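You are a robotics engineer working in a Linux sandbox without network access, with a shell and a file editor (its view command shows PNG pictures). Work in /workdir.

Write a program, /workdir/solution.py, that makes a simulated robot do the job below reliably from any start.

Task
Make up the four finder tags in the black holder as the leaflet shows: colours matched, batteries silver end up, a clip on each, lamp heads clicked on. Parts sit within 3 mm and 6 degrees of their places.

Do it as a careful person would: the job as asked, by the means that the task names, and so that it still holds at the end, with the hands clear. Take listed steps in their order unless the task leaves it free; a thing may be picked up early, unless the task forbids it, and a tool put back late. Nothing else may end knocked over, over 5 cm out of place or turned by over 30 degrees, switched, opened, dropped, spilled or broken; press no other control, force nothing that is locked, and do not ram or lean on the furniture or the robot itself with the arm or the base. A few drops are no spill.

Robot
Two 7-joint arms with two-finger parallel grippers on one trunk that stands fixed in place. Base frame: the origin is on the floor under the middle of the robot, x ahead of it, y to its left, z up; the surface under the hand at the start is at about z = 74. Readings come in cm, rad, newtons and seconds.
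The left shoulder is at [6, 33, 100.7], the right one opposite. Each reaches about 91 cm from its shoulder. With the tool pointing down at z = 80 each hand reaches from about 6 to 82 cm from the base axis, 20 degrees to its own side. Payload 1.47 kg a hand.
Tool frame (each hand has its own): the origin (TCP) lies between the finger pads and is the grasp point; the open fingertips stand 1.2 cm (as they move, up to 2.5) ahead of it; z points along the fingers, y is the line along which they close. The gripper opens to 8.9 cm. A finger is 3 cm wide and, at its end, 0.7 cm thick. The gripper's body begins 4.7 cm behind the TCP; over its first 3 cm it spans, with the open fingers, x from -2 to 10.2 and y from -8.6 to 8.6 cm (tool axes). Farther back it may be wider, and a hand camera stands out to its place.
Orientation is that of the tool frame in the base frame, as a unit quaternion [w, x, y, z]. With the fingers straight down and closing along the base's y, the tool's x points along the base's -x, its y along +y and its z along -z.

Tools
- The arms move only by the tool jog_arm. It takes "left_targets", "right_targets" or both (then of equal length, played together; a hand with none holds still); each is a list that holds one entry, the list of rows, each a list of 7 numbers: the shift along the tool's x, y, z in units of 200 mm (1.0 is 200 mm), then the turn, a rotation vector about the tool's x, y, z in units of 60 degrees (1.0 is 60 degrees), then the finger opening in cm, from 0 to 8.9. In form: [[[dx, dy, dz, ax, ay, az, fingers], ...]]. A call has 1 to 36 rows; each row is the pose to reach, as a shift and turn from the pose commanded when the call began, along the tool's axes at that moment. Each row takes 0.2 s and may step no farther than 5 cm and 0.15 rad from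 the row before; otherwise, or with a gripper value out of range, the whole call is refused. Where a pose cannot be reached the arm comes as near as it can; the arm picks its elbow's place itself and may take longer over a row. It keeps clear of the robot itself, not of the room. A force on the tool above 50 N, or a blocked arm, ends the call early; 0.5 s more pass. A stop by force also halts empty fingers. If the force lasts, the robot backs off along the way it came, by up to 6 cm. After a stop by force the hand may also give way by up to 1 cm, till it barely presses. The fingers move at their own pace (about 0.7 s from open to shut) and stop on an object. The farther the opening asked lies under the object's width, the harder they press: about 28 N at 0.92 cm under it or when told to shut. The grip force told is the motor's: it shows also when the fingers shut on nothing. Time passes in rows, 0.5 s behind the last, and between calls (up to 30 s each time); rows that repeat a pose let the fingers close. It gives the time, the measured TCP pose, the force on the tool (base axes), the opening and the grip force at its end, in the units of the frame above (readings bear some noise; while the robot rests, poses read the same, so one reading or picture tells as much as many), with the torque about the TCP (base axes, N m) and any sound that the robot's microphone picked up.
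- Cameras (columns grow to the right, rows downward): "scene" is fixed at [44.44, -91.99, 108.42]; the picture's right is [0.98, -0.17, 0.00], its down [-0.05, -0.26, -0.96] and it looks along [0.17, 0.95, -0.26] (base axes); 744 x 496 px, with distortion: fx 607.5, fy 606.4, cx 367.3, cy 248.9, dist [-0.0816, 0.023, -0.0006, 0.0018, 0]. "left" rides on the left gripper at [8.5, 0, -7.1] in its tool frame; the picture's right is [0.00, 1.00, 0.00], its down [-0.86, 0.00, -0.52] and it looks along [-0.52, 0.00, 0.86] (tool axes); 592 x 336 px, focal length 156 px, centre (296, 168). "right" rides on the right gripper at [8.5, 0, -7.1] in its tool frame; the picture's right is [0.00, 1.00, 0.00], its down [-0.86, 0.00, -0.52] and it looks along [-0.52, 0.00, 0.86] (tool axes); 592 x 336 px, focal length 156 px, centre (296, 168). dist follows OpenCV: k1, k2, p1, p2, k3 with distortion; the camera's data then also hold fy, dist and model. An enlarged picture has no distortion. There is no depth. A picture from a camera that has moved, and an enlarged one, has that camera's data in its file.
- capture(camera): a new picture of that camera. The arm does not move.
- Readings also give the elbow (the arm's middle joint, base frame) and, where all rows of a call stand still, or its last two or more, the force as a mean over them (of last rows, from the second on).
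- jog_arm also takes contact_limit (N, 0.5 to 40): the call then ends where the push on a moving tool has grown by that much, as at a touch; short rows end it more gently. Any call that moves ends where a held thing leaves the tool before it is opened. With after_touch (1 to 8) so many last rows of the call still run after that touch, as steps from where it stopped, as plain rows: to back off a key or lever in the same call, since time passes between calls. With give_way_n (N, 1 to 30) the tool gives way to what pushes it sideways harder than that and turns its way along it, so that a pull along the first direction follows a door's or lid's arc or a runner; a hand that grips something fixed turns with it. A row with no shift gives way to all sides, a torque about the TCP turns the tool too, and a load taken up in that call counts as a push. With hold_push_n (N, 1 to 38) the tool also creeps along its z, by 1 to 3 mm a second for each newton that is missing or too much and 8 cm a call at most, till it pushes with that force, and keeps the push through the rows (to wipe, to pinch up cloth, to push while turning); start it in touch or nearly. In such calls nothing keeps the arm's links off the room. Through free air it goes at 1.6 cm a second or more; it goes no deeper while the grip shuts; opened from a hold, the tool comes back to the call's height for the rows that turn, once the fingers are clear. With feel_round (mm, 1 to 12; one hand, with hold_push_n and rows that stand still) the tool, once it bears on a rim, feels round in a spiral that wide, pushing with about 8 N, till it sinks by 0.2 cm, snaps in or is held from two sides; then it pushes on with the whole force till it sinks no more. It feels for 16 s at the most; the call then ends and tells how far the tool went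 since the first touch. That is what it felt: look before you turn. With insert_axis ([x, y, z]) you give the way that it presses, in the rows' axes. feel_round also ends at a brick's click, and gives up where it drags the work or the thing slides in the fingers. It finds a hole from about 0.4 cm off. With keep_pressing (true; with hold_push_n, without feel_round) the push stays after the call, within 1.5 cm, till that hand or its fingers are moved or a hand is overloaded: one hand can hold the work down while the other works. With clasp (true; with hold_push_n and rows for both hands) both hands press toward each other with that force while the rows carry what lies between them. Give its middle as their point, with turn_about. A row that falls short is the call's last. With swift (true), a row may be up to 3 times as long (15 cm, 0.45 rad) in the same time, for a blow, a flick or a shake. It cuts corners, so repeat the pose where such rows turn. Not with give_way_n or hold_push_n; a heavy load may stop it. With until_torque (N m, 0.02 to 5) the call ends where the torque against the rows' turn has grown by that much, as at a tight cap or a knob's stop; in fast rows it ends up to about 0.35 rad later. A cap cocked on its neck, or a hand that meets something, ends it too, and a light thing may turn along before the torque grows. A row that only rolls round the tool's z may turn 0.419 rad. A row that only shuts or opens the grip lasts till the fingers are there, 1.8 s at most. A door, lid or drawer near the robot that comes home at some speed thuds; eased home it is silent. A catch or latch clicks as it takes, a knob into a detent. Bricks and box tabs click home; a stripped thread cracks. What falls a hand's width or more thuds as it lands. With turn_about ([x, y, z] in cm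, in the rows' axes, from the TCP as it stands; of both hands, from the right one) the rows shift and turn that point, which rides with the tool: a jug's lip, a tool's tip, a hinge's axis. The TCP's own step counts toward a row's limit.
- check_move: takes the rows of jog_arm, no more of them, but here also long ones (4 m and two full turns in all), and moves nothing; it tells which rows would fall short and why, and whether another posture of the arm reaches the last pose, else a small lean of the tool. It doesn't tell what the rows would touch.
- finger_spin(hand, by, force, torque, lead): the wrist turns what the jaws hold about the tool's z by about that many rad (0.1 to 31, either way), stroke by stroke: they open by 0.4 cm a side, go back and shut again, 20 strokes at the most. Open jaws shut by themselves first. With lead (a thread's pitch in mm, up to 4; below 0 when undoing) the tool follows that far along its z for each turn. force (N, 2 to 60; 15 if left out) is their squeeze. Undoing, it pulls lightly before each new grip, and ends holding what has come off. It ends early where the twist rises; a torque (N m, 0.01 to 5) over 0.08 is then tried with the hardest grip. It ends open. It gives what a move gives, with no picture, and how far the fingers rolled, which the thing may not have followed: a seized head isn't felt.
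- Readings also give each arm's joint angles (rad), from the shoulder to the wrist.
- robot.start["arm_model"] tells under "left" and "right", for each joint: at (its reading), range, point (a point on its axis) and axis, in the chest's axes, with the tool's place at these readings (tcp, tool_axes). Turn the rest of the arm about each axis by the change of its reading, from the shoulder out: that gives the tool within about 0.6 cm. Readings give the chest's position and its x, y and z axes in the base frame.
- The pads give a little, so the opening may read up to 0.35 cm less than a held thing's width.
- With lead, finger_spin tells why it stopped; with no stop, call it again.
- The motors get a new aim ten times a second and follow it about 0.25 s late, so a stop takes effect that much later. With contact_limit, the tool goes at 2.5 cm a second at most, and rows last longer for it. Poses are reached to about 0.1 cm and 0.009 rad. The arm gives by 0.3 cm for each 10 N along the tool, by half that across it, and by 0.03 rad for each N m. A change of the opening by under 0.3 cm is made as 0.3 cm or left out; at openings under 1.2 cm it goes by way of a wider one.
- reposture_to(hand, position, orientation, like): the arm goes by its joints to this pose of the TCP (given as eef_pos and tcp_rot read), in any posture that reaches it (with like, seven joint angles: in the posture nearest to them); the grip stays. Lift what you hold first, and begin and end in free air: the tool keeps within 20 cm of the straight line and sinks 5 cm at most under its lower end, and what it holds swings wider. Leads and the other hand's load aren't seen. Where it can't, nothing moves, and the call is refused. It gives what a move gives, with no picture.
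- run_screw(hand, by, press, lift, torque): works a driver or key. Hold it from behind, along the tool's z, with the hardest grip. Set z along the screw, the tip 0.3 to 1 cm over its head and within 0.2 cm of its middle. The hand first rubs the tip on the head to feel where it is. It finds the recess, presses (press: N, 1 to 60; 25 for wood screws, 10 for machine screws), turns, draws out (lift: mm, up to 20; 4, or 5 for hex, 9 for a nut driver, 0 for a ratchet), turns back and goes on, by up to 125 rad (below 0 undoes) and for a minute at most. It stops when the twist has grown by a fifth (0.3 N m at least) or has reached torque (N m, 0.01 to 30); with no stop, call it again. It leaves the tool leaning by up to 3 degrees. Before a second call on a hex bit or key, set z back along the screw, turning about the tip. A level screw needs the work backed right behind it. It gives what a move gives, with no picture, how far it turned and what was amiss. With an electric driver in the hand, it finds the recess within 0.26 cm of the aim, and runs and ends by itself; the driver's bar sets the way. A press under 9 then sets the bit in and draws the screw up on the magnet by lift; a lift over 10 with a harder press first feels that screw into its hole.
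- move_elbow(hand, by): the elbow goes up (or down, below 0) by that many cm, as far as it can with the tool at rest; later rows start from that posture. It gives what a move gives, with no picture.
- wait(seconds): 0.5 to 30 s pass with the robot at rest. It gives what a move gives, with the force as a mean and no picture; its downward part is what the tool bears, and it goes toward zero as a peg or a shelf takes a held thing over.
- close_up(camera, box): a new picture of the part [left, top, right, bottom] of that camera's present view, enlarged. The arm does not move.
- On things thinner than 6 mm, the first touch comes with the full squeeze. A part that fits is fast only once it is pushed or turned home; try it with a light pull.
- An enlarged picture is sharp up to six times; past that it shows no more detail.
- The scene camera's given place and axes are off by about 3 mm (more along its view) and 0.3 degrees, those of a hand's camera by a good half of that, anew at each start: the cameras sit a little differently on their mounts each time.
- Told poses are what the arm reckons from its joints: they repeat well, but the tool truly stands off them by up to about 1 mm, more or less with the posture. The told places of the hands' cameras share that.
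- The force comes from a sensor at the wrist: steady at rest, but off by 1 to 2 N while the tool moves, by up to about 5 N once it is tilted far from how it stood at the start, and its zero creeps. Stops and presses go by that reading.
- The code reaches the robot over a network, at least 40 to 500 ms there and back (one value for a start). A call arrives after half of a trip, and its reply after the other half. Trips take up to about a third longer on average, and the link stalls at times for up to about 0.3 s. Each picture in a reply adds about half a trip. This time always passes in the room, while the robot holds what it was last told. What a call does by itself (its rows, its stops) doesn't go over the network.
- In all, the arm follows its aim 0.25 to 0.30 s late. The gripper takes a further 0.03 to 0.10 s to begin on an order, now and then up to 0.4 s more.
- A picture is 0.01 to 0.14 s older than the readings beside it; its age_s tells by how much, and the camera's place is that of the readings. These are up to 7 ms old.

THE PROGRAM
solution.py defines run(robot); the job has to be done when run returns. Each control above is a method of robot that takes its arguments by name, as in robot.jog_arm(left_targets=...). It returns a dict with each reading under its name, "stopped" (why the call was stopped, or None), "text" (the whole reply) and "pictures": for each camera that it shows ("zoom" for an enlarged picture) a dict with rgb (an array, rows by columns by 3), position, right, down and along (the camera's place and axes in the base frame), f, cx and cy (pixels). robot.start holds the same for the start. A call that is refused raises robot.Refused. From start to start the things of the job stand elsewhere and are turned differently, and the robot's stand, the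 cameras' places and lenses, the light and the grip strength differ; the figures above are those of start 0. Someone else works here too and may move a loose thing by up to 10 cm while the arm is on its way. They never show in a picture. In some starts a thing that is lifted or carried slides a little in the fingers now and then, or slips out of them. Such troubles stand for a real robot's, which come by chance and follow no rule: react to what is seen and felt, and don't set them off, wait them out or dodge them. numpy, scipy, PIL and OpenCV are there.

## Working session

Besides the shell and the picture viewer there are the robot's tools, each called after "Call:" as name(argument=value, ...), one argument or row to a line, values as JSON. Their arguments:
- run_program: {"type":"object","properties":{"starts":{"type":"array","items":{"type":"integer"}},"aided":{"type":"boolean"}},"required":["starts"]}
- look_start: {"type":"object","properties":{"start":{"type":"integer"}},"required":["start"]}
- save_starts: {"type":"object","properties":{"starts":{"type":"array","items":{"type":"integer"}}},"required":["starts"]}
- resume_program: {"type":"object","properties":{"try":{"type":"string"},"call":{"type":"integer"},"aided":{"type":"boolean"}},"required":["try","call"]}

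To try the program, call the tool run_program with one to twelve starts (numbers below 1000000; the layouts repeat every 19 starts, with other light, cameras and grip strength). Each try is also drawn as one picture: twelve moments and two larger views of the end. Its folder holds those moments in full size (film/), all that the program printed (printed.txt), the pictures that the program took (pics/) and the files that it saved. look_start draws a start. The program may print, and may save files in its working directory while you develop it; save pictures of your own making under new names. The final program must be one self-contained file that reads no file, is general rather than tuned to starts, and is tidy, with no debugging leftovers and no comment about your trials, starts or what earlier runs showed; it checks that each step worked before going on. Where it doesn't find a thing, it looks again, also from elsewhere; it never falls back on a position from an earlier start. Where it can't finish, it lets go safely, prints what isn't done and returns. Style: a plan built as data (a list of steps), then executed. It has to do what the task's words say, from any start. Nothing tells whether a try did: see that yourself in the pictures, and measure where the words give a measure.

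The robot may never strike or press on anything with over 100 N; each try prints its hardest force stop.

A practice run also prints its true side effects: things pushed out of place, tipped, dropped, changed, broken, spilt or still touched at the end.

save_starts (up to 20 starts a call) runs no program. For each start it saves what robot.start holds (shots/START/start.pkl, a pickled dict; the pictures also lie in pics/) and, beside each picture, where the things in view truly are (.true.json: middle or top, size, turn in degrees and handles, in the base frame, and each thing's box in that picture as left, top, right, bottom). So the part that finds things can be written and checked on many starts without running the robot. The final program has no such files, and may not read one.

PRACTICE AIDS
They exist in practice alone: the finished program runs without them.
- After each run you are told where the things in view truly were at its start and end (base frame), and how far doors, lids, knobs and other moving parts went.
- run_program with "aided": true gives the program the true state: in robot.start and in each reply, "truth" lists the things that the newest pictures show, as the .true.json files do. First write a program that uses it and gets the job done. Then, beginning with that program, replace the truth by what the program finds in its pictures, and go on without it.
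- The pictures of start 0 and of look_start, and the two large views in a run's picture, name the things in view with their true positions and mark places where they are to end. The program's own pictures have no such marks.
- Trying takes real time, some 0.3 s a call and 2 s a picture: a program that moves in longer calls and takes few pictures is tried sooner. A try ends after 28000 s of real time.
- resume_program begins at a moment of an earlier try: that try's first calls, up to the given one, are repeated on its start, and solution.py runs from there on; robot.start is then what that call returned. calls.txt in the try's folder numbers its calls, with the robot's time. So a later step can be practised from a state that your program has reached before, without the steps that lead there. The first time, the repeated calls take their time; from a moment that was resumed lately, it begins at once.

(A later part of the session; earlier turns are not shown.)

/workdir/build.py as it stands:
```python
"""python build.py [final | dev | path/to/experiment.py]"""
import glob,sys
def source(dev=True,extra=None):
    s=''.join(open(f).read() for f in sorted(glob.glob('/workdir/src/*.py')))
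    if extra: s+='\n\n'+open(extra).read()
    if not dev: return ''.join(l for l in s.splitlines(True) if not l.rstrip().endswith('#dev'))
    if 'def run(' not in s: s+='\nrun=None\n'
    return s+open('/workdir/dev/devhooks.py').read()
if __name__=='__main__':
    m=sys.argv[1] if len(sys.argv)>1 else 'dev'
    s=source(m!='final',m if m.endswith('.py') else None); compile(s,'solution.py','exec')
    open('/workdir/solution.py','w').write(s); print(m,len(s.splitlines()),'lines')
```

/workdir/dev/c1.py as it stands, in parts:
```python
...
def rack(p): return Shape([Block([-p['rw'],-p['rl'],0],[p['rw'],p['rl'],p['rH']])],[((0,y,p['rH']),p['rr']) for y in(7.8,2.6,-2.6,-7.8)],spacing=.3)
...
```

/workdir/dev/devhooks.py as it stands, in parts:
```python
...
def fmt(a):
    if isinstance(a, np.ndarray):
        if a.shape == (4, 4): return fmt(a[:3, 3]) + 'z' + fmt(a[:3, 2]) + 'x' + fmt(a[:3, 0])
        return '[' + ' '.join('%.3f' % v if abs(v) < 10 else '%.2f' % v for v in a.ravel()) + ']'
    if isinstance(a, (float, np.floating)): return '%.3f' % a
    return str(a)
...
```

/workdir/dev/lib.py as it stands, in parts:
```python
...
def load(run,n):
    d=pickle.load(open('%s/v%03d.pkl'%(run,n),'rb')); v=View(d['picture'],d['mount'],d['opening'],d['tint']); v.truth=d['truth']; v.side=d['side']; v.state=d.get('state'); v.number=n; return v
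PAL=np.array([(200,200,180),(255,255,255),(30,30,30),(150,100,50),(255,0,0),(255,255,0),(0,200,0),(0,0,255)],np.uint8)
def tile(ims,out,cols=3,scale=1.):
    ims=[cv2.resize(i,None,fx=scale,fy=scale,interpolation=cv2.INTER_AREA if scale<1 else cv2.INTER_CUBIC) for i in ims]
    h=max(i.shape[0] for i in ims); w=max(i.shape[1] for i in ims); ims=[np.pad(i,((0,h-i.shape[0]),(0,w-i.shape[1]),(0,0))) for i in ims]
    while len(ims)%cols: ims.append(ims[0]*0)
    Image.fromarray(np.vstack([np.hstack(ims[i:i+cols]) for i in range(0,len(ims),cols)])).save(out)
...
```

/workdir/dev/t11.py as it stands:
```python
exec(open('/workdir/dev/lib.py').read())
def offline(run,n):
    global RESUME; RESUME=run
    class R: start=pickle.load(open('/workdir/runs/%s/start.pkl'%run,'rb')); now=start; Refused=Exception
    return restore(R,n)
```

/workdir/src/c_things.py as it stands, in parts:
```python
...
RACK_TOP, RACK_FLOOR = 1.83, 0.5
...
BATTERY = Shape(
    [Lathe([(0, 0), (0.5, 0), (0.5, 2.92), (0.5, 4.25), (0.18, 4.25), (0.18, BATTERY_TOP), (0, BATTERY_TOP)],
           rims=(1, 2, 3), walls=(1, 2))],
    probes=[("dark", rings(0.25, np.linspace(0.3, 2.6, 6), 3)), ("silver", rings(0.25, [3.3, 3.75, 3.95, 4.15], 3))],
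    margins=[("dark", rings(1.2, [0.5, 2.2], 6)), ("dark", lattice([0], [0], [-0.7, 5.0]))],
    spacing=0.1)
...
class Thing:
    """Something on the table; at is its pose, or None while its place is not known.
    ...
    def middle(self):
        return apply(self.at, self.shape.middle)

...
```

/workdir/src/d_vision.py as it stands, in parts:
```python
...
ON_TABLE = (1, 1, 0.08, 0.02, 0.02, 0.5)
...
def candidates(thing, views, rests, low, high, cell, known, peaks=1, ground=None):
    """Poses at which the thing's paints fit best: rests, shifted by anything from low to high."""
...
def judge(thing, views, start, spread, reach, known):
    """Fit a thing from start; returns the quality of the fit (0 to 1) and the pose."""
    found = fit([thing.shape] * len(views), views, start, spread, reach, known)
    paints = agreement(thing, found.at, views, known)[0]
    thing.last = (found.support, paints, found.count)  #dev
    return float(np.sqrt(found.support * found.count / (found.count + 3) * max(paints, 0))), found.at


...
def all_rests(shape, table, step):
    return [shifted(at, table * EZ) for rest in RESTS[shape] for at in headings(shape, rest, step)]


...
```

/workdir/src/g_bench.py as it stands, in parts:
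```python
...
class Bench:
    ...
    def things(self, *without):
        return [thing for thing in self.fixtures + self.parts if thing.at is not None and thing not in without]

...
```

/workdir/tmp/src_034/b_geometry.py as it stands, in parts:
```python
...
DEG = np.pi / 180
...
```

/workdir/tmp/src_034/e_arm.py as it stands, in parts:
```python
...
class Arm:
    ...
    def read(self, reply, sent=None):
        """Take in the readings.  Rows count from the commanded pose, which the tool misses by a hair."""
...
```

```bash
cd /workdir && python build.py final && cat > dev/t23.py <<'E'
exec(open('/workdir/dev/t11.py').read())
run='036_start156'
for ns in ((75,76),(114,115)):
    j=offline(run,ns[0]); vs=[load('runs/'+run,n) for n in ns]
    p=Thing('battery',BATTERY); known=[t for t in j.things() if not (t.shape is BATTERY and np.linalg.norm(t.middle[:2]-(51.3,7.4))<2)]
    print('rack',fmt(j.rack.at), 'level', j.ground.level)
    spot=np.r_[51.4,6.5,75]
    level=j.rack.at[2,3]+RACK_TOP
    low, high = np.r_[spot[:2] - 1.8, 0], np.r_[spot[:2] + 1.8, 0]
    for score,at in candidates(p,vs,all_rests(BATTERY,level,15*DEG),low,high,0.2,known)[:30]:
        q,a=judge(p,vs,at,ON_TABLE,0.2,known)
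        print(round(score,2),fmt(at),'->',round(q,2),np.round(p.last,2),fmt(a))
E
python dev/t23.py; cat dev/lib.py | head -60
```

```text
final 2423 lines
rack [50.95 10.54 73.91]z[0.001 0.000 1.000]x[1.000 -0.001 -0.001] level 73.90197460700138
0.11 [52.51 4.800 76.23]z[-0.866 0.500 0.000]x[0.000 0.000 1.000] -> 0.14 [1.1000e-01 1.8000e-01 2.3509e+02] [52.57 4.781 76.23]z[-0.855 0.518 -0.003]x[-0.003 0.002 1.000]
0.1 [52.16 4.144 76.23]z[-0.707 0.707 0.000]x[0.000 0.000 1.000] -> 0.14 [1.2000e-01 1.7000e-01 2.3674e+02] [52.31 4.440 76.23]z[-0.786 0.618 -0.005]x[-0.004 0.003 1.000]
0.1 [52.16 9.456 76.23]z[-0.707 -0.707 0.000]x[0.000 0.000 1.000] -> 0.25 [1.8000e-01 3.5000e-01 2.3316e+02] [52.37 9.198 76.20]z[-0.770 -0.638 -0.002]x[-0.001 -0.001 1.000]
0.1 [50.57 10.23 76.23]z[-0.259 -0.966 0.000]x[0.000 0.000 1.000] -> 0.16 [1.4000e-01 1.8000e-01 2.1204e+02] [50.38 10.39 76.19]z[-0.197 -0.980 0.002]x[0.000 0.002 1.000]
0.1 [51.10 3.595 76.23]z[-0.500 0.866 0.000]x[0.000 0.000 1.000] -> 0.15 [1.3000e-01 1.7000e-01 2.2053e+02] [51.01 3.542 76.21]z[-0.461 0.888 -0.004]x[-0.002 0.003 1.000]
0.1 [52.51 8.800 76.23]z[-0.866 -0.500 0.000]x[0.000 0.000 1.000] -> 0.25 [1.6000e-01 3.7000e-01 2.3494e+02] [52.57 8.896 76.17]z[-0.843 -0.537 -0.001]x[-0.001 -0.001 1.000]
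0.1 [51.50 9.805 76.23]z[-0.500 -0.866 0.000]x[0.000 0.000 1.000] -> 0.15 [1.1000e-01 2.0000e-01 2.3175e+02] [51.40 10.05 76.26]z[-0.495 -0.869 0.001]x[0.001 0.001 1.000]
0.08 [50.47 7.669 76.23]z[0.966 -0.259 0.000]x[0.000 0.000 1.000] -> 0.24 [1.4000e-01 4.1000e-01 2.4212e+02] [50.30 7.474 76.23]z[0.978 -0.209 -0.007]x[0.007 -0.001 1.000]
0.07 [50.57 3.375 76.23]z[-0.259 0.966 0.000]x[0.000 0.000 1.000] -> 0.14 [1.2000e-01 1.7000e-01 2.1899e+02] [50.32 3.333 76.25]z[-0.232 0.973 -0.000]x[-0.000 0.000 1.000]
0.07 [50.89 8.600 76.23]z[0.866 -0.500 0.000]x[0.000 0.000 1.000] -> 0.26 [2.1000e-01 3.2000e-01 2.3609e+02] [50.74 8.319 76.13]z[0.905 -0.425 0.006]x[-0.006 0.002 1.000]
0.07 [53.13 7.669 76.23]z[-0.966 -0.259 0.000]x[0.000 0.000 1.000] -> 0.32 [  0.25   0.42 237.91] [53.26 7.251 76.25]z[-0.993 -0.118 -0.005]x[-0.005 -0.000 1.000]
0.06 [52.93 5.531 76.23]z[-0.966 0.259 0.000]x[0.000 0.000 1.000] -> 0.11 [1.2000e-01 1.0000e-01 2.3948e+02] [53.13 5.744 76.25]z[-0.974 0.228 0.000]x[0.000 -0.000 1.000]
0.06 [50.47 5.731 76.23]z[0.966 0.259 0.000]x[0.000 0.000 1.000] -> 0.12 [1.6000e-01 9.0000e-02 2.4538e+02] [50.36 5.735 76.24]z[0.958 0.287 -0.004]x[0.004 0.001 1.000]
0.06 [51.80 6.900 75.74]z[0.000 0.000 1.000]x[1.000 0.000 0.000] -> 0.7 [  0.86   0.58 207.71] [51.56 7.044 75.92]z[0.001 0.002 1.000]x[1.000 -0.002 -0.001]
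0.06 [50.69 5.000 76.23]z[0.866 0.500 0.000]x[0.000 0.000 1.000] -> 0.11 [1.4000e-01 9.0000e-02 2.4446e+02] [50.40 5.605 76.25]z[0.945 0.326 -0.006]x[0.006 0.001 1.000]
rack [50.95 10.54 73.91]z[0.001 0.000 1.000]x[1.000 -0.001 -0.001] level 73.90197460700138
0.12 [51.30 3.595 76.23]z[-0.500 0.866 0.000]x[0.000 0.000 1.000] -> 0.16 [1.400e-01 1.800e-01 2.347e+02] [51.32 3.591 76.22]z[-0.533 0.846 0.001]x[0.001 -0.001 1.000]
0.12 [51.96 3.944 76.23]z[-0.707 0.707 0.000]x[0.000 0.000 1.000] -> 0.14 [1.1000e-01 1.8000e-01 2.3704e+02] [51.75 3.861 76.23]z[-0.651 0.759 -0.002]x[-0.001 0.002 1.000]
0.12 [52.51 4.800 76.23]z[-0.866 0.500 0.000]x[0.000 0.000 1.000] -> 0.14 [1.2000e-01 1.7000e-01 2.3731e+02] [52.67 4.939 76.23]z[-0.887 0.462 -0.007]x[-0.006 0.003 1.000]
0.12 [52.16 9.256 76.23]z[-0.707 -0.707 0.000]x[0.000 0.000 1.000] -> 0.24 [1.7000e-01 3.4000e-01 2.3483e+02] [52.25 9.245 76.22]z[-0.749 -0.662 0.001]x[0.001 0.001 1.000]
0.12 [51.30 9.805 76.23]z[-0.500 -0.866 0.000]x[0.000 0.000 1.000] -> 0.17 [1.5000e-01 1.9000e-01 2.3254e+02] [51.13 10.11 76.26]z[-0.443 -0.897 -0.002]x[-0.001 -0.001 1.000]
0.1 [52.51 8.600 76.23]z[-0.866 -0.500 0.000]x[0.000 0.000 1.000] -> 0.24 [1.6000e-01 3.6000e-01 2.3678e+02] [52.53 8.760 76.18]z[-0.857 -0.516 0.001]x[0.001 0.000 1.000]
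0.09 [50.37 10.43 76.23]z[-0.259 -0.966 0.000]x[0.000 0.000 1.000] -> 0.17 [1.6000e-01 1.7000e-01 2.1281e+02] [50.13 10.38 76.22]z[-0.189 -0.982 0.003]x[0.000 0.003 1.000]
0.09 [50.37 3.175 76.23]z[-0.259 0.966 0.000]x[0.000 0.000 1.000] -> 0.15 [1.4000e-01 1.7000e-01 2.2052e+02] [50.20 3.176 76.24]z[-0.220 0.976 -0.001]x[-0.000 0.001 1.000]
0.08 [50.49 8.600 76.23]z[0.866 -0.500 0.000]x[0.000 0.000 1.000] -> 0.25 [1.9000e-01 3.2000e-01 2.4566e+02] [50.32 8.400 76.18]z[0.898 -0.440 -0.000]x[0.000 -0.000 1.000]
0.08 [51.80 6.900 75.74]z[0.000 0.000 1.000]x[1.000 0.000 0.000] -> 0.71 [  0.87   0.59 208.79] [51.45 6.990 75.81]z[0.003 0.004 1.000]x[1.000 -0.001 -0.003]
0.08 [50.49 5.000 76.23]z[0.866 0.500 0.000]x[0.000 0.000 1.000] -> 0.13 [1.500e-01 1.200e-01 2.459e+02] [50.16 5.607 76.19]z[0.955 0.297 -0.010]x[0.010 0.002 1.000]
0.07 [52.73 5.531 76.23]z[-0.966 0.259 0.000]x[0.000 0.000 1.000] -> 0.14 [1.800e-01 1.100e-01 2.412e+02] [53.03 5.718 76.26]z[-0.985 0.175 0.007]x[0.007 -0.001 1.000]
0.07 [50.07 5.731 76.23]z[0.966 0.259 0.000]x[0.000 0.000 1.000] -> 0.16 [1.7000e-01 1.6000e-01 2.4605e+02] [50.20 5.674 76.17]z[0.965 0.262 -0.008]x[0.008 0.002 1.000]
0.07 [50.07 7.669 76.23]z[0.966 -0.259 0.000]x[0.000 0.000 1.000] -> 0.31 [  0.27   0.36 243.62] [50.05 7.134 76.19]z[0.996 -0.089 -0.018]x[0.018 -0.000 1.000]
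0.06 [49.80 2.700 76.23]z[0.000 1.000 0.000]x[0.000 0.000 1.000] -> 0.2 [3.4000e-01 1.2000e-01 2.1888e+02] [49.79 2.697 75.95]z[0.004 1.000 0.011]x[-0.000 -0.011 1.000]
0.05 [53.13 7.669 76.23]z[-0.966 -0.259 0.000]x[0.000 0.000 1.000] -> 0.31 [  0.24   0.4  238.72] [53.11 7.347 76.21]z[-0.984 -0.180 -0.004]x[-0.004 -0.001 1.000]
import sys,glob,pickle; sys.path.insert(0,'/workdir')
import build; exec(build.source())
from PIL import Image
def load(run,n):
    d=pickle.load(open('%s/v%03d.pkl'%(run,n),'rb')); v=View(d['picture'],d['mount'],d['opening'],d['tint']); v.truth=d['truth']; v.side=d['side']; v.state=d.get('state'); v.number=n; return v
PAL=np.array([(200,200,180),(255,255,255),(30,30,30),(150,100,50),(255,0,0),(255,255,0),(0,200,0),(0,0,255)],np.uint8)
def tile(ims,out,cols=3,scale=1.):
    ims=[cv2.resize(i,None,fx=scale,fy=scale,interpolation=cv2.INTER_AREA if scale<1 else cv2.INTER_CUBIC) for i in ims]
    h=max(i.shape[0] for i in ims); w=max(i.shape[1] for i in ims); ims=[np.pad(i,((0,h-i.shape[0]),(0,w-i.shape[1]),(0,0))) for i in ims]
    while len(ims)%cols: ims.append(ims[0]*0)
    Image.fromarray(np.vstack([np.hstack(ims[i:i+cols]) for i in range(0,len(ims),cols)])).save(out)
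def overlay(v,things=(),k=2,label=None):
    im=cv2.resize(v.rgb,None,fx=k,fy=k,interpolation=cv2.INTER_CUBIC)
    for t in things:
        if t.at is None: continue
        P,_=t.shape.edges(apply(inverse(t.at),v.eye)); P=apply(t.at,P); uv,_=v.project(P); ok=v.shows(uv)&unhidden(v.eye,P,[v.hand])
        for a in uv[ok]: cv2.circle(im,(int(((a[0]+.5)*k-.5)*8),int(((a[1]+.5)*k-.5)*8)),6,(255,0,255),-1,cv2.LINE_AA,3)
    cv2.putText(im,str(label if label is not None else getattr(v,'number','')),(4,14*k),0,.45*k,(0,255,255),k)
    return im
NAMES=[('holder',HOLDER,None),('battery rack',RACK,None),('peg board',PEG_BOARD,None)]+[(c+' '+k.name,k.shape,c) for k in (BARRELS,HEADS) for c in COLOURS]+[(k.name,k.shape,None) for k in (BATTERIES,CLIPS) for c in COLOURS]
def world(v):
    T=[Thing(n,s,c,at) for (n,s,c),at in zip(NAMES,v.state['at'])]
    for t,g in zip(T,v.state['tag']): t.tag=g
    L=v.state['load']; ld=None
    if L: ld=T[3+L[0]]; ld.at=v.tool@L[1]; ld.held=L[1]; ld.width=L[2]
    return T,ld
```

```bash
cd /workdir && cat > dev/t23.py <<'E'
exec(open('/workdir/dev/t11.py').read())
run='036_start156'
ims=[]
for n in (75,76,114,115):
    v=load('runs/'+run,n); ims+= [v.rgb, PAL[v.paints]]
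tile(ims,'tmp/show.png',cols=4,scale=0.8)
E
python dev/t23.py
```

```text
(no output)
```

View /workdir/tmp/show.png

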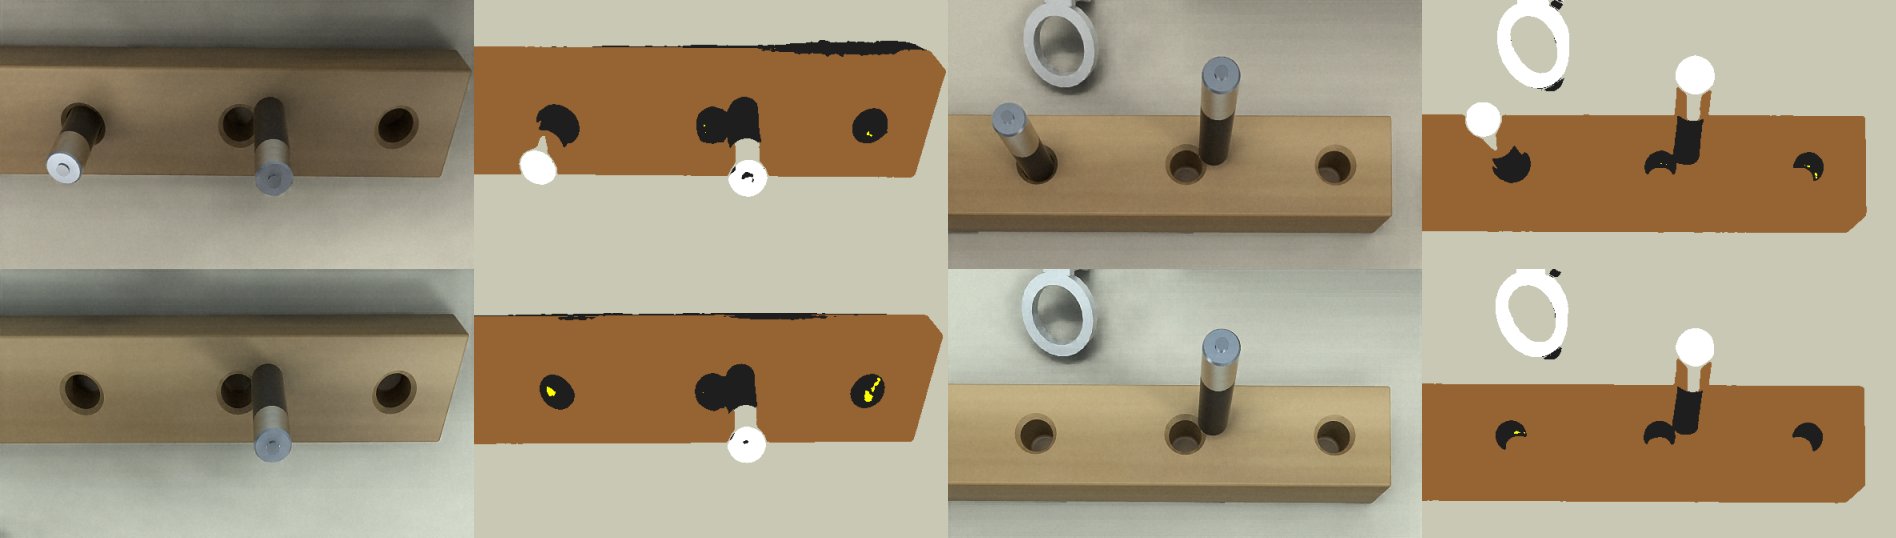

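```bash
cd /workdir && cat dev/devhooks.py && cat src/e_arm.py
```

```text
# ---------------------------------------------------------------- development hooks
import pickle, time, os, traceback
DEV = dict(n=0, calls=0, t0=time.time(), truth=None, live=False)
def fmt(a):
    if isinstance(a, np.ndarray):
        if a.shape == (4, 4): return fmt(a[:3, 3]) + 'z' + fmt(a[:3, 2]) + 'x' + fmt(a[:3, 0])
        return '[' + ' '.join('%.3f' % v if abs(v) < 10 else '%.2f' % v for v in a.ravel()) + ']'
    if isinstance(a, (float, np.floating)): return '%.3f' % a
    return str(a)
def note(*a):
    line = ' '.join(fmt(x) for x in a)
    if line.startswith(('TROUBLE', 'HOPELESS')): DEV['troubles'] = DEV.get('troubles', 0) + (1 if line[0] == 'T' else 10)
    if DEV['live']:
        with open('log.txt', 'a') as f: print(line, file=f)
    elif DEV.get('echo', True): print(line)
def keep(view, picture, arm):
    view.number = DEV['n']; DEV['n'] += 1
    if DEV['live']:
        pickle.dump(dict(picture=picture, mount=arm.mount, opening=arm.opening, tint=arm.tint, side=arm.side, truth=DEV['truth'], state=state()), open('v%03d.pkl' % view.number, 'wb'))
        note('   view', view.number, 'f', int(view.focal))
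def state():
    j = DEV.get('job')
    return j and dict(at=[t.at for t in j.fixtures + j.parts], tag=[t.tag for t in j.fixtures + j.parts], extra=[{k: v for k, v in t.__dict__.items() if k not in ('shape', 'at', 'tag')} for t in j.fixtures + j.parts], load=j.load and (j.parts.index(j.load.part), j.load.at, j.load.width))
def restore(robot, n):
    """A job in the state it had at view n of the resumed try."""
    job = Job(robot); DEV['job'] = job; run = '/workdir/runs/' + RESUME
    for k in range(n + 1):
        d = pickle.load(open('%s/v%03d.pkl' % (run, k), 'rb')); arm = job.arms[d['side'] == 'right']
        arm.mount, arm.tint = d['mount'], d['tint']; arm.calibrated = not np.allclose(arm.mount, MOUNT)
    st = d['state']; job.arm = arm
    for t, at, tag in zip(job.fixtures + job.parts, st['at'], st['tag']): t.at, t.tag = at, tag
    for t, ex in zip(job.fixtures + job.parts, st.get('extra', ())): t.__dict__.update(ex)
    for a in job.arms: a.read(robot.now); a.width = a.opening
    if st['load']: job.load = Load(job.parts[st['load'][0]], *st['load'][1:]); arm.width = job.load.width - SQUEEZE
    job.ground = Ground(job.holder)
    if os.path.exists(run + '/ground.npz'): job.ground.__dict__.update(np.load(run + '/ground.npz')); job.ground.charted = True; keep_ground(job.ground)
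    return job
def keep_ground(g):
    if DEV['live']: np.savez_compressed('ground.npz', top=g.top, bare=g.bare, clutter=g.clutter, corner=g.corner)
def held_truth(view, part, at):
    w = view.tool @ at; p = part.shape.points @ w[:3, :3].T + w[:3, 3]; c = apply(w, part.shape.middle)
    ts = [t for t in DEV['truth'] or () if t['name'].endswith(KINDS[part.shape].name)]
    if not ts: return ''
    t = min(ts, key=lambda t: np.linalg.norm(t['centre'] - c))
    return 'true-est(tool) ' + fmt((t['centre'] - c) @ view.tool[:3, :3]) + ' tilt %s vs %.1f' % (t['tilt'], np.degrees(np.arccos(np.clip(w[2, 2], -1, 1))))
class Guard(BaseException): pass
class Logged:
    def __init__(s, robot):
        s.robot = robot; s.start = robot.start; s.Refused = robot.Refused; DEV['live'] = True; DEV['truth'] = robot.start.get('truth')
        pickle.dump(robot.start, open('start.pkl', 'wb'))
    @classmethod
    def resumed(cls, robot, run):
        s = cls(robot); s.now = robot.start; s.start = pickle.load(open('/workdir/runs/%s/start.pkl' % run, 'rb')); pickle.dump(s.start, open('start.pkl', 'wb')); return s
    def __getattr__(s, name):
        def call(**kw):
            DEV['calls'] += 1
            if DEV['calls'] == 1150 or (DEV.get('troubles', 0) > 9 and not DEV.get('cut')): DEV['cut'] = True; raise Guard()
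            r = getattr(s.robot, name)(**kw)
            if r.get('truth'): DEV['truth'] = r['truth']
            if name not in ('capture', 'close_up', 'check_move'):
                h = kw.get('hand') or ('left' if 'left_targets' in kw else 'right')
                rows = kw.get(h + '_targets', [[]])[0]
                extra = [l for l in r['text'].split('\n') if not l.startswith(('left_', 'right_', 'chest', 'time', 'truth', 'left joints', 'right joints'))]
                note('   #%d' % DEV['calls'], name[:3], h[0], len(rows), {k: v for k, v in kw.items() if k not in ('hand', 'position', 'orientation', 'like') and 'targets' not in k} or '', 't', r['time'], r[h + '_eef_pos'], 'w', r[h + '_opening'], 'g', r[h + '_grip_force'], 'F', r[h + '_contact_force'], 'q', np.round(r[h + '_joint angles'], 2).tolist(), r['stopped'] or '', ' | '.join(extra)[:300])
            return r
        return call
_run = run
def run(robot):
    try: _run(Logged.resumed(robot, globals()['RESUME']) if 'RESUME' in globals() else Logged(robot))
    except Guard: print('cut by the dev guard')
    finally: note('real seconds', time.time() - DEV['t0'], 'cpu', time.process_time())


# ---------------------------------------------------------------- the arms

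class Trouble(Exception):
    """A step did not go as planned."""


class FellShort(Trouble):
    """An arm did not reach a pose from the posture that it was in."""


class OutOfReach(Trouble):
    """No arm gets to a place."""


class Chain:
    """An arm's joints, to foresee its posture at a tool pose."""

    def __init__(self, start, side):
        model = start["arm_model"][side]
        chest = pose(start["chest position"], np.transpose(start["chest axes"]))
        self.zero = np.array(model["at"])
        self.points = apply(chest, model["point"])
        self.axes = unit(np.array(model["axis"]) @ chest[:3, :3].T)
        self.tool = chest @ pose(model["tcp"], Rotation.from_matrix(np.transpose(model["tool_axes"])).as_matrix())

    def forward(self, joints):
        """Tool poses, and points and axes of the joints, for rows of joint angles."""
        moved = np.tile(np.eye(4), (len(joints), 1, 1))
        points, axes = [], []
        for point, axis, angles in zip(self.points, self.axes, (joints - self.zero).T):
            points.append(moved[:, :3, :3] @ point + moved[:, :3, 3])
            axes.append(moved[:, :3, :3] @ axis)
            moved[:, :3, :3] = moved[:, :3, :3] @ Rotation.from_rotvec(np.outer(angles, axis)).as_matrix()
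            moved[:, :3, 3] = points[-1] - moved[:, :3, :3] @ point
        return moved @ self.tool, np.stack(points, axis=1), np.stack(axes, axis=1)

    def solve(self, targets):
        """Elbow-up joint angles for tool poses, and how awkward each posture is (inf: out of reach)."""
        wrists = targets[:, :3, 3] - 24 * targets[:, :3, 2] - self.points[0]
        joints = np.tile([0, 0.3, 0, 1.8, 0, 1.3, 0], (len(targets), 1))
        joints[:, 0] = np.arctan2(wrists[:, 1], wrists[:, 0]) * np.sign(self.axes[0, 2])
        freedom = np.array([1, 1, 0.15, 1, 1, 1, 1])
        for k in range(24):
            tools, points, axes = self.forward(joints)
            turns = turn_vector(targets[:, :3, :3] @ tools[:, :3, :3].transpose(0, 2, 1))
            if k < 2:
                joints[:, 6] += np.sum(turns * axes[:, 6], axis=1)
                continue
            error = np.hstack([(targets[:, :3, 3] - tools[:, :3, 3]) / 30, turns])
            rates = np.concatenate([np.cross(axes, tools[:, None, :3, 3] - points) / 30, axes], axis=2)
            rates = rates * freedom[:, None]
            normal = rates.transpose(0, 2, 1) @ rates + 2e-3 * np.eye(6)
            steps = (rates @ np.linalg.solve(normal, error[..., None]))[..., 0] * freedom
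            joints += steps / np.maximum(np.abs(steps).max(axis=1, keepdims=True) / 0.3, 1)
        joints[:, 6] = (joints[:, 6] + np.pi) % (2 * np.pi) - np.pi
        margins = np.column_stack([joints[:, 3] - 0.75, 2.95 - joints[:, 3], 2.75 - np.abs(joints[:, 6]),
                                   joints[:, 5] - 0.15, 2.9 - joints[:, 5], 2.2 - np.abs(joints[:, 4])])
        cost = np.sum(np.clip(1 - margins / 0.4, 0, None) ** 2, axis=1) + 0.05 * joints[:, 6] ** 2
        reached = (np.linalg.norm(error, axis=1) < 0.01) & (margins.min(axis=1) > -0.12)
        return joints, np.where(reached, cost + 6 * (margins.min(axis=1) < 0), np.inf)


class Arm:
    """One arm with its gripper and camera."""

    def __init__(self, robot, side):
        self.robot, self.side = robot, side
        self.outward = EY if side == "left" else -EY
        self.chain = Chain(robot.start, side)
        self.width = WIDEST
        self.mount, self.calibrated = MOUNT, False
        self.tint = USUAL_TINT
        self.offset, self.snapped = np.zeros(3), False
        self.read(robot.start)
        self.first_view = View(robot.start["pictures"][side], MOUNT, self.opening, self.tint)
        self.agree_with(self.first_view, 1.0)

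    def read(self, reply, sent=None):
        """Take in the readings.  Rows count from the commanded pose, which the tool misses by a hair."""
        reading = {key[len(self.side) + 1:]: value for key, value in reply.items() if key.startswith(self.side)}
        turned = Rotation.from_quat(np.roll(reading["tcp_rot"], -1)).as_matrix()
        self.tool = pose(self.offset + reading["eef_pos"], turned)
        self.aim = self.tool
        if sent is not None and not reply["stopped"] and gap(sent, self.tool)[0] < 0.2:
            self.aim = between(sent, self.tool, 0.3)
        self.joints = np.array(reading["joint angles"])
        self.opening = reading["opening"]
        self.force = np.array(reading.get("mean force", reading["contact_force"]))
        self.stopped = reply["stopped"]
        self.snapped |= "snap" in reply["text"]

    def agree_with(self, view, share):
        """The readings and the camera's data place the tool a little apart; the camera's place counts."""
        shift = share * (view.tool - self.tool)[:3, 3]
        self.offset, self.tool, self.aim = self.offset + shift, shifted(self.tool, shift), shifted(self.aim, shift)

    def rows(self, poses):
        steps = [inverse(self.aim) @ target for target in poses]
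        return [[[*map(float, step[:3, 3] / 20), *map(float, turn_vector(step[:3, :3]) / (60 * DEG)),
                  float(self.width)] for step in steps]]

    def follow(self, poses, **options):
        """Play poses as rows; returns why the arm stopped early, or None."""
        while poses:
            count = next((k for k, target in enumerate(poses[:36]) if gap(self.tool, target)[1] > 2.4), 36)
            sent, poses = poses[:count], poses[count:]
            self.read(self.robot.jog_arm(**{self.side + "_targets": self.rows(sent)}, **options), sent[-1])
            if self.stopped or (poses and gap(self.tool, sent[-1])[0] > 1):
                return self.stopped or "it fell short"
        return None

    def line(self, waypoints, pace):
        return self.line_from(self.aim, waypoints, pace)

    @staticmethod
    def line_from(start, waypoints, pace):
        """Poses from start through waypoints, at most pace cm apart."""
        stops = [start, *waypoints]
        gaps = np.array([gap(a, b) for a, b in zip(stops, stops[1:])])
        ends = np.cumsum(np.maximum(gaps[:, 0] / pace, gaps[:, 1] / min(0.11, pace / 10)) + 1e-6)
        poses = []
        for way in np.linspace(0, ends[-1], int(ends[-1]) + 2)[1:]:
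            k = min(np.searchsorted(ends, way), len(ends) - 1)
            begun = ends[k - 1] if k else 0
            poses.append(between(stops[k], stops[k + 1], (way - begun) / (ends[k] - begun)))
        return poses

    def go(self, *waypoints, pace=3.0, loosely=False):
        """Move through waypoints in free air; loosely means that it may end short of the last."""
        stopped = self.follow(self.line(waypoints, pace) + [waypoints[-1]])
        distance, angle = gap(self.tool, waypoints[-1])
        if self.stopped:
            raise Trouble(f"the {self.side} arm was stopped: {stopped}")
        if not loosely and (distance > 0.4 or angle > 2 * DEG):
            raise FellShort(f"the {self.side} arm fell short")

    def nudge(self, shift, pace=0.4, **options):
        return self.follow(self.line([shifted(self.aim, shift)], pace), **options)

    def align(self, target, axis):
        """Go to a pose, and creep till the tool is within a hair of it across an axis."""
        self.go(target, pace=0.4)
        for hair in (0.03, 0.04, 0.05, 0.06, 0.07):
            error = np.cross(np.cross(axis, (target - self.tool)[:3, 3]), axis)
            if np.linalg.norm(error) < hair:
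                return
            self.nudge(error)

    def set_fingers(self, width):
        self.width = float(np.clip(width, 0, WIDEST))
        self.follow([self.aim] * 2)

    def reposture(self, target):
        joints = self.chain.solve(target[None])[0][0]
        told = shifted(target, -self.offset)
        self.read(self.robot.reposture_to(
            hand=self.side, position=told[:3, 3].tolist(), like=joints.tolist(),
            orientation=np.roll(Rotation.from_matrix(told[:3, :3]).as_quat(), 1).tolist()))

    def view(self, points=None):
        """A picture: the whole view, or one enlarged as far as it still holds the points."""
        if points is None:
            picture = self.robot.capture(camera=self.side)["pictures"][self.side]
        else:
            wide = self.first_view
            pixels = wide.project(apply(wide.camera @ inverse(self.tool @ self.mount), points))[0]
            low, high = np.clip(pixels.min(axis=0), 0, wide.size), np.clip(pixels.max(axis=0), 0, wide.size)
            half = wide.size / 2 * np.clip(np.max((high - low) / wide.size), 1 / 6, 0.9)
            middle = np.clip((low + high) / 2, half, wide.size - half)
            box = np.r_[middle - half, middle + half].tolist()
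            picture = self.robot.close_up(camera=self.side, box=box)["pictures"]["zoom"]
        view = View(picture, self.mount, self.opening, self.tint)
        self.agree_with(view, 0.6)
        keep(view, picture, self)  #dev
        return view

    def calibrate(self):
        """Find how the camera truly sits on the hand, from where it sees the fingertips."""
        views = []
        for width, sides in ((WIDEST, [(-1,), (1,)]), (2.4, [(-1, 1)])):
            self.set_fingers(width)
            for both in sides:
                tips = lattice([-2, 2], np.outer(both, width / 2 + np.array([-0.5, 1.3])).ravel(),
                               tip_reach(width) + np.array([-1.6, 0.4]))
                views.append(self.view(apply(self.tool, tips)))
        found = fit([finger_marks(view.opening) for view in views], views, np.eye(4),
                    (0.2,) * 3 + (0.003,) * 3, 0.2, None, held=True, pivot=MOUNT[:3, 3])
        note("calibrate", self.side, found.at[:3, 3], turn_vector(found.at[:3, :3]), found.support)  #dev
        if found.support > 0.5:
            self.mount, self.calibrated = inverse(found.at) @ self.mount, True
```

```bash
cd /workdir && cat src/f_planner.py
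```

```text
# ---------------------------------------------------------------- room to move

CELL = 0.1
ROOMS = (0.1, 0.22, 0.4, 0.7)
ROOM_COSTS = np.array([np.inf, 3.0, 1.2, 0.3, 0.0])


def depth_in(cells):
    """For each of these cells, how far it is to the nearest other one."""
    return cv2.distanceTransform(cells.astype(np.uint8), cv2.DIST_L2, 5) * CELL


class Ground:
    """The table as seen from above: where it is bare, and how high other people's things may stand."""

    def __init__(self, holder):
        self.level = holder.at[2, 3]
        self.corner = holder.at[:3, 3] - (45, 55, 0)
        self.counts, self.charted = (800, 1200), False
        self.top, self.bare = np.zeros((2, *self.counts[::-1]), bool)
        self.clutter = np.zeros(self.counts[::-1], np.float32)

    def cells(self, points):
        index = np.round((points[..., :2] - self.corner[:2]) / CELL).astype(np.int32)
        return np.clip(index[..., 1], 0, self.counts[1] - 1), np.clip(index[..., 0], 0, self.counts[0] - 1)

    def raster(self, things):
        heights = np.zeros_like(self.clutter)
        for thing in things:
            points = thing.points
            np.maximum.at(heights, self.cells(points), points[:, 2] - self.level)
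        return heights

    def room(self, things):
        """For each cell, how far it is from these things and from all that is not bare table."""
        return depth_in(self.bare & (self.raster(things) == 0))

    def tally(self, views, things):
        """For each cell, in how many views it is seen at all, as bare table, and as pale."""
        totals = np.zeros((3, *self.clutter.shape), np.float32)
        for view in views:
            clear = ~view.blind & ~np.any([view.cover(thing, 1) for thing in things], axis=0)
            for total, image in zip(totals, (clear, clear & (view.paints == PAINTS.index("table")),
                                             clear & (view.paints == PAINTS.index("grey")))):
                total += view.plan(image.astype(np.float32), self.corner, CELL, self.counts)
        return totals

    def flat(self, votes, seen, things):
        """The cells for which enough of the views speak, and those under the things."""
        return (votes > 0.45 * np.maximum(seen, 1)) | (cv2.dilate(self.raster(things), disc(0.8, CELL)) > 0)

    def stretch(self, cells, thing):
        """The unbroken stretch of these cells on which a thing lies."""
        cells = cv2.morphologyEx(cells.astype(np.uint8), cv2.MORPH_OPEN, disc(1.5, CELL))
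        labels = cv2.connectedComponents(cv2.morphologyEx(cells, cv2.MORPH_CLOSE, disc(2.0, CELL)))[1]
        return (labels > 0) & (labels == labels[self.cells(thing.middle)])

    def heaps(self, seen, bare, pale):
        """Beyond the top, pale clutter may slope up as the leaflet does; any other is taken as a tall box too."""
        boxes = cv2.morphologyEx((~self.top & (seen > 0.5) & (pale + bare < 0.3 * seen)).astype(np.uint8),
                                 cv2.MORPH_OPEN, disc(1.2, CELL))
        return np.maximum(np.minimum(1.5 * depth_in(~self.top), 22), 8.5 * boxes).astype(np.float32)

    def chart(self, views, things):
        seen, bare, pale = self.tally(views, things)
        flat = self.flat(bare, seen, things)
        self.top = self.stretch(flat, things[0])
        self.bare = flat & self.top
        self.clutter = self.heaps(seen, bare, pale)
        self.clutter[:, :np.flatnonzero(self.top.sum(axis=0) > 200)[0] + 10] = 0
        self.charted = True
        keep_ground(self)  #dev

    def annex(self, views, things, stray):
        """A part lies beside the top and level with it, so the pale ground round it is a table too."""
        seen, bare, pale = self.tally(views, things)
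        near = depth_in(self.raster([stray]) == 0) < 14
        self.top |= self.stretch(near & self.flat(bare + pale, seen, things), stray)
        self.clutter[near] = np.minimum(self.clutter, self.heaps(seen, bare, pale))[near]
        keep_ground(self)  #dev


class Terrain:
    """The heights of all things on the table, widened by several margins."""

    def __init__(self, ground, things):
        self.ground = ground
        heights = ground.raster(things)
        widened = [cv2.dilate(heights, disc(room, CELL)) for room in ROOMS]
        self.layers = [np.where(layer > 0, layer + room, 0.06 + 0.25 * room) for layer, room in zip(widened, ROOMS)]
        self.wide = np.maximum(cv2.dilate(widened[-1], disc(0.8, CELL)), cv2.dilate(ground.clutter, disc(0.5, CELL)))

    def placed(self, tools, points):
        world = points @ tools[:, :3, :3].transpose(0, 2, 1).astype(np.float32) + tools[:, None, :3, 3]
        return self.ground.cells(world), world[..., 2] - self.ground.level

    def cost(self, tools, points):
        """How cramped it is for points of the tool's frame to come straight down to each tool pose."""
        costs = []
        for k in range(0, len(tools), 100):
            cells, heights = self.placed(tools[k:k + 100], points)
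            room = np.sum([np.all(heights > layer[cells], axis=1) for layer in self.layers], axis=0)
            into = np.max(self.ground.clutter[cells] - heights, axis=1)
            costs.append(ROOM_COSTS[room] + np.where(into > 0, 10 + 3 * into, np.clip(into + 1.5, 0, None) ** 2))
        return np.concatenate(costs)

    def lift(self, tools, points, unknown=0):
        """By how much each tool pose must rise to pass well over everything, and over unknown things so high."""
        cells, heights = self.placed(tools, points)
        return np.max(np.maximum(self.wide[cells], unknown) - heights, axis=1) + 1.2


# ---------------------------------------------------------------- grips

Grip = namedtuple("Grip", "part width cost rough", defaults=(False,))
Kind = namedtuple("Kind", "name shape grips mouth overhang play touch")
Move = namedtuple("Move", "cost arm part tool grip slack goals")
Push = namedtuple("Push", "cost arm part tool shift")
SLACKS = {0.9: 0.0, 0.45: 1.2}
CLIP_LEANS = np.arange(-168, 181, 15)


def grip_at(lean, spin, anchor, across, depth, width):
    """The part's pose in the tool's frame, when its anchor lies between the pads, depth behind the tips.

    At lean 0 the tool points down the part's axis; a positive lean turns the camera toward its top.
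    """
    rotation = turn(EZ * spin) @ frame(-EZ, -EX) @ turn(EY * lean)
    return inverse(pose(anchor - rotation @ (across, 0, tip_reach(width) - depth), rotation))


def bite(part, width, line):
    """How much of a contact line lies well on the pads."""
    points = apply(part, np.linspace(*line, 41))
    behind = tip_reach(width) - points[:, 2]
    on_pads = (np.abs(points[:, 0]) < PAD_HALF_WIDTH - 0.12) & (behind > 0.25) & (behind < PAD_LENGTH)
    return on_pads.mean() * np.linalg.norm(line[1] - line[0])


def lean_cost(lean):
    """Aiming is surest where the camera looks nearly down the part's axis."""
    return float(np.clip(abs(lean - 45 * DEG) / (45 * DEG) - 0.4, 0, 1.5) ** 2)


def round_grips(width, ends, heights, depths, least, enough):
    grips = []
    for lean, height, depth in itertools.product(np.arange(-170, 181, 10) * DEG, heights, depths):
        part = grip_at(lean, 0, height * EZ, 0, depth, width)
        held = bite(part, width, np.outer(ends, EZ))
        if held >= least:
            grips.append(Grip(part, width, 2 * max(1 - held / enough, 0) + lean_cost(lean)))
    return grips


def ring_grips():
    """A clip's ring has twelve flats: it sits firmly on these, and may roll off a corner."""
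    holds = [(lean, across, depth) for lean in CLIP_LEANS
             for across, depth in ((0, 0.6), (0, 0.85), (0.7, 0.7), (-0.7, 0.7), (0, 1.1))]
    holds += [(lean, across, 0.22) for lean in (0, 180) for across in (0, 0.7, -0.7)]
    holds += [(lean, across, depth) for lean in CLIP_LEANS if 60 < abs(lean) < 120
              for across in (1.05, -1.05) for depth in (0.6, 0.4)]
    grips = []
    spins = {0: 1.4, 15: 0, -15: 0, 30: 1.6, -30: 1.6, 55: 1.8, -55: 1.8, 75: 2, -75: 2, 90: 1.4}
    for (angle, askew), half in itertools.product(spins.items(), (0, 180)):
        spin = (angle + half) * DEG
        closing = heading(spin + 90 * DEG)
        extent = CLIP.points @ closing
        width, anchor = np.ptp(extent), RING_HEIGHT / 2 * EZ + closing * (extent.max() + extent.min()) / 2
        for lean, across, depth in holds:
            cost = askew + lean_cost(lean * DEG) + abs(depth - 0.85) + abs(across)
            part = grip_at(lean * DEG, spin, anchor, across, depth, width)
            grips.append(Grip(part, round(width, 2), cost, rough=abs(across) > 1 or abs(angle) == 75))
    return grips


def pinches(closing, width, faces):
    """Grips on two flat faces of a clip, given by points midway between them, where the rest leaves room."""
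    anchor, grips = faces.mean(axis=0), []
    rest = CLIP.points[np.abs((CLIP.points - anchor) @ closing) > width / 2 + 0.02]
    for angle, side in itertools.product(np.arange(0, 360, 15) * DEG, (1, -1)):
        rotation = frame(side * closing)[:, [1, 2, 0]] @ turn(EY * angle)
        (x, _, z), (rest_x, _, rest_z) = ((faces - anchor) @ rotation).T, ((rest - anchor) @ rotation).T
        for across in np.arange(-7, 8) * 0.3:
            on_pads = np.abs(x - across) < PAD_HALF_WIDTH - 0.12
            deepest = rest_z[np.abs(rest_x - across) < PAD_HALF_WIDTH + 0.25].min(initial=z.max()) - 0.15
            for tip in np.arange(deepest, z.min(), -0.35):
                held = np.mean(on_pads & (z < tip - 0.2))
                if held > 0.12:
                    tool = pose(anchor + rotation @ (across, 0, tip - tip_reach(width)), rotation)
                    grips.append(Grip(inverse(tool), width, 5 - 3 * min(held, 0.4), rough=True))
    return grips


def clip_grips():
    return (ring_grips() + pinches(EZ, RING_HEIGHT, rings(1.11, [RING_HEIGHT / 2], 48))
            + pinches(EY, 0.97, lattice([1.45], [0], np.linspace(-2.3, 0.6, 30))))


def end_grips(length, depth):
    """Grips from end to end, to free a lying part that has no room at its sides."""
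    rotation = np.column_stack([-EY, EZ, -EX])
    tools = [pose(length / 2 * EZ - rotation @ (across, 0, tip_reach(length) - depth), rotation)
             for across in (-1.15, -0.6, 0, 0.6, 1.15)]
    return [Grip(inverse(tool), length, 4, rough=True) for tool in tools]


# A part meets the rim of its seat when it is mouth short of where it is let go, and is clear of the
# seat overhang higher up.  It goes in if it is off by no more than play, and is lowered with touch N.
BARRELS = Kind("barrel", BARREL, end_grips(BARREL_TOP, 0.7)
               + round_grips(2.18, (0.1, BARREL_SHOULDER), (2.5, 3.3, 4.0, 4.6), (0.4, 0.8, 1.2), 1.2, 2.0),
               mouth=HOLDER_TOP - HOLE_FLOOR, overhang=0, play=0.15, touch=8)
BATTERIES = Kind("battery", BATTERY, end_grips(BATTERY_TOP, 0.33)
                 + round_grips(1.0, (0, 4.25), (2.2, 3.4, 3.8, 4.2), (0.33, 0.55, 0.8), 0.6, 1.2),
                 mouth=1.8, overhang=0, play=0.11, touch=4)
CLIPS = Kind("clip", CLIP, clip_grips(), mouth=BARREL_TOP - BARREL_SHOULDER, overhang=1.2, play=0.07, touch=2.5)
HEADS = Kind("lamp head", HEAD, end_grips(HEAD_TOP, 0.7)
             + round_grips(2.55, (0, 3.39), (1.5, 2.0, 2.5, 3.0), (0.2, 0.45, 0.7, 1.0), 1.3, 2.4),
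             mouth=BARREL_TOP - BARREL_SHOULDER - RING_HEIGHT, overhang=0.8, play=0.1, touch=4)
KINDS = {kind.shape: kind for kind in (BARRELS, BATTERIES, CLIPS, HEADS)}


def spun(shape, at, step=15):
    """The poses that a part of this shape looks the same in."""
    if shape is CLIP:
        return at[None]
    at = pose(at[:3, 3], frame(at[:3, 2], EZ if abs(at[2, 2]) < 0.9 else EX))
    return np.array([at @ pose(rotation=turn(EZ * angle)) for angle in np.arange(0, 360, step) * DEG])


def slant_cost(tools):
    """Tools are best kept near upright, with the fingers closing level."""
    tilt, roll = np.arccos(np.clip(-tools[:, 2, 2], -1, 1)), np.abs(np.arcsin(np.clip(tools[:, 2, 1], -1, 1)))
    cost = 0.5 * (tilt / (50 * DEG)) ** 3 + (roll / (12 * DEG)) ** 2 + 3 * (tilt > 82 * DEG)
    return np.where((tilt < 97 * DEG) & (roll < 35 * DEG), cost, np.inf)


def pick_options(part, terrain, arms, breadth):
    """The ways to take a part, as moves that have no goals yet; the cheapest first."""
    grips = KINDS[part.shape].grips
    poses = spun(part.shape, part.at)
    tools = (poses[None] @ np.array([inverse(grip.part) for grip in grips])[:, None]).reshape(-1, 4, 4)
    which = np.repeat(np.arange(len(grips)), len(poses))
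    slant = slant_cost(tools)
    costs = slant + np.array([grip.cost for grip in grips])[which]
    for miss in part.misses:
        costs += 3 * ((np.linalg.norm(tools[:, :3, 3] - miss[:3, 3], axis=1) < 2.5)
                      & (np.einsum("nij,ij->n", tools[:, :3, :3], miss[:3, :3]) > 1 + 2 * np.cos(25 * DEG)))
    widths = np.array([grip.width for grip in grips])[which]
    tips = tools[:, 2, 3] + tools[:, 2, 2] * tip_reach(widths) - 1.6 * np.abs(tools[:, 2, 0])
    usable = np.flatnonzero((slant < 4.5) & (tips > terrain.ground.level + 0.08))
    usable = usable[np.argsort(costs[usable])[:breadth]]
    cramped, slacks = np.full(len(tools), np.inf), np.zeros(len(tools))
    for width, (slack, extra) in itertools.product(set(widths[usable]), SLACKS.items()):
        some = usable[(widths[usable] == width) & (cramped[usable] > extra)]
        if len(some):
            cost = terrain.cost(tools[some], hand_points(round(width + slack, 1))) + extra
            slacks[some] = np.where(cost < cramped[some], slack, slacks[some])
            cramped[some] = np.minimum(cost, cramped[some])
    usable = usable[np.isfinite(cramped[usable])]
    moves = {}
    for arm, extra in arms.items() if len(usable) else ():
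        raised = tools[usable] + pose(5 * EZ) - np.eye(4)
        totals = costs[usable] + cramped[usable] + arm.chain.solve(raised)[1] + extra
        for i, total in sorted(zip(usable, totals), key=lambda item: item[1]):
            if np.isfinite(total):
                moves.setdefault((arm, which[i]), Move(total, arm, part, tools[i], grips[which[i]], slacks[i], None))
    return sorted(moves.values(), key=lambda move: move.cost)


def best_setting(arm, held, width, goals, terrain, inertia=0.0):
    """Cost and index of the goal pose to which an arm brings a part best, held as it is.

    inertia is the cost of turning the tool by a rad from how it stands.
    """
    tools = goals @ inverse(held)
    costs = slant_cost(tools)
    if inertia:
        costs += inertia * np.array([gap(tool, arm.tool)[1] for tool in tools])
    for stage in (lambda some: arm.chain.solve(some + pose(3 * EZ) - np.eye(4))[1],
                  lambda some: terrain.cost(some, hand_points(round(width + 0.8, 1))),
                  lambda some: 0.3 * terrain.cost(some, hand_points(round(width, 1)))):
        usable = np.isfinite(costs)
        if usable.any():
            costs[usable] += stage(tools[usable])
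    return float(costs.min()), int(costs.argmin())


def best_move(options, goals, terrain, limit=np.inf):
    """The cheapest of the options, counting in what it costs to bring the part to one of the goals."""
    best, barred = None, set()
    for move in options:
        if move.cost >= limit:
            break
        key = move.arm, tuple(np.round(move.grip.part[:3, :3], 2).ravel())
        tools = goals @ inverse(move.grip.part)
        if key in barred or move.cost + slant_cost(tools).min() >= limit:
            continue
        cost = move.cost + best_setting(move.arm, move.grip.part, move.grip.width, goals, terrain)[0]
        if cost < limit:
            best, limit = move._replace(cost=cost, goals=goals), cost
        elif not np.isfinite(cost) and not np.isfinite(move.arm.chain.solve(tools)[1] + slant_cost(tools)).any():
            barred.add(key)
    return best


def slideways(part, others, ground):
    """The shifts by which a part can be slid to where there is more room, each with its cost."""
    heights, room, points = ground.raster(others), ground.room(others), part.points
    lengths = np.arange(0, 8.1, 0.5)
    for way in map(heading, np.arange(0, 360, 15) * DEG):
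        swept = points + lengths[:, None, None] * way
        hits = np.sum(heights[ground.cells(swept)] > swept[..., 2] - ground.level + 0.1, axis=1)
        rooms = np.minimum(room[ground.cells(swept)].min(axis=1), 2.2)
        costs = np.where(np.minimum.accumulate(hits <= hits[0]), 2 * (2.2 - rooms) + 0.2 * lengths, np.inf)
        rolling = 6 * np.linalg.norm(np.cross(way, part.at[:3, 2])) if part.shape in ROUND else 0
        if rooms[costs.argmin()] > rooms[0] + 0.6:
            yield lengths[costs.argmin()] * way, costs.min() + rolling


def pushes_by(part, shift, cost, ground):
    """The places behind a part from which the shut fingertips give it a shift; off its middle it may turn away."""
    way, tips = unit(shift), ground.level + 0.25
    aside = np.cross(EZ, way)
    ahead, beside = np.array([way, aside]) @ (part.points[part.points[:, 2] > tips] - part.middle).T
    for quarter, side, space in itertools.product(range(4), np.arange(-7, 8) * 0.4, (0.3, 1.0)):
        half_depth, half_width = (0.72, 1.6) if quarter % 2 else (1.6, 0.72)
        lane = np.abs(beside - side) < half_width
        if lane.any() and np.ptp(beside[lane]) > 0.45:
            spot = part.middle + (ahead[lane].min() - half_depth - space) * way + side * aside
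            tool = pose(np.r_[spot[:2], tips + tip_reach(0)], turn(EZ * quarter * 90 * DEG) @ frame(-EZ, way))
            yield Push(cost + (1 + 2 * abs(side)) / half_width, None, part, tool, shift + space * way)


def best_push(part, others, ground, arms):
    """The cheapest way to push a part into the open with the shut fingertips, or None."""
    pushes = [push for shift, cost in slideways(part, others, ground) for push in pushes_by(part, shift, cost, ground)]
    before, beside = Terrain(ground, others + [part]), Terrain(ground, others)
    cramped = before.cost(np.array([push.tool for push in pushes]), hand_points(0)) if pushes else []
    pushes = [push._replace(cost=push.cost + cost) for push, cost in zip(pushes, cramped) if np.isfinite(cost)]
    if not pushes:
        return None
    starts, costs = np.array([push.tool for push in pushes]), np.array([push.cost for push in pushes])
    for share in np.linspace(0.2, 1, 5):
        ends = np.array([shifted(push.tool, share * push.shift) for push in pushes])
        costs += 0.4 * beside.cost(ends, hand_points(0))
    totals = np.array([costs + extra + np.maximum(arm.chain.solve(starts + pose(5 * EZ) - np.eye(4))[1],
                                                  arm.chain.solve(ends)[1]) for arm, extra in arms.items()])
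    side, best = np.unravel_index(totals.argmin(), totals.shape)
    return pushes[best]._replace(cost=totals.min(), arm=list(arms)[side]) if np.isfinite(totals.min()) else None
```

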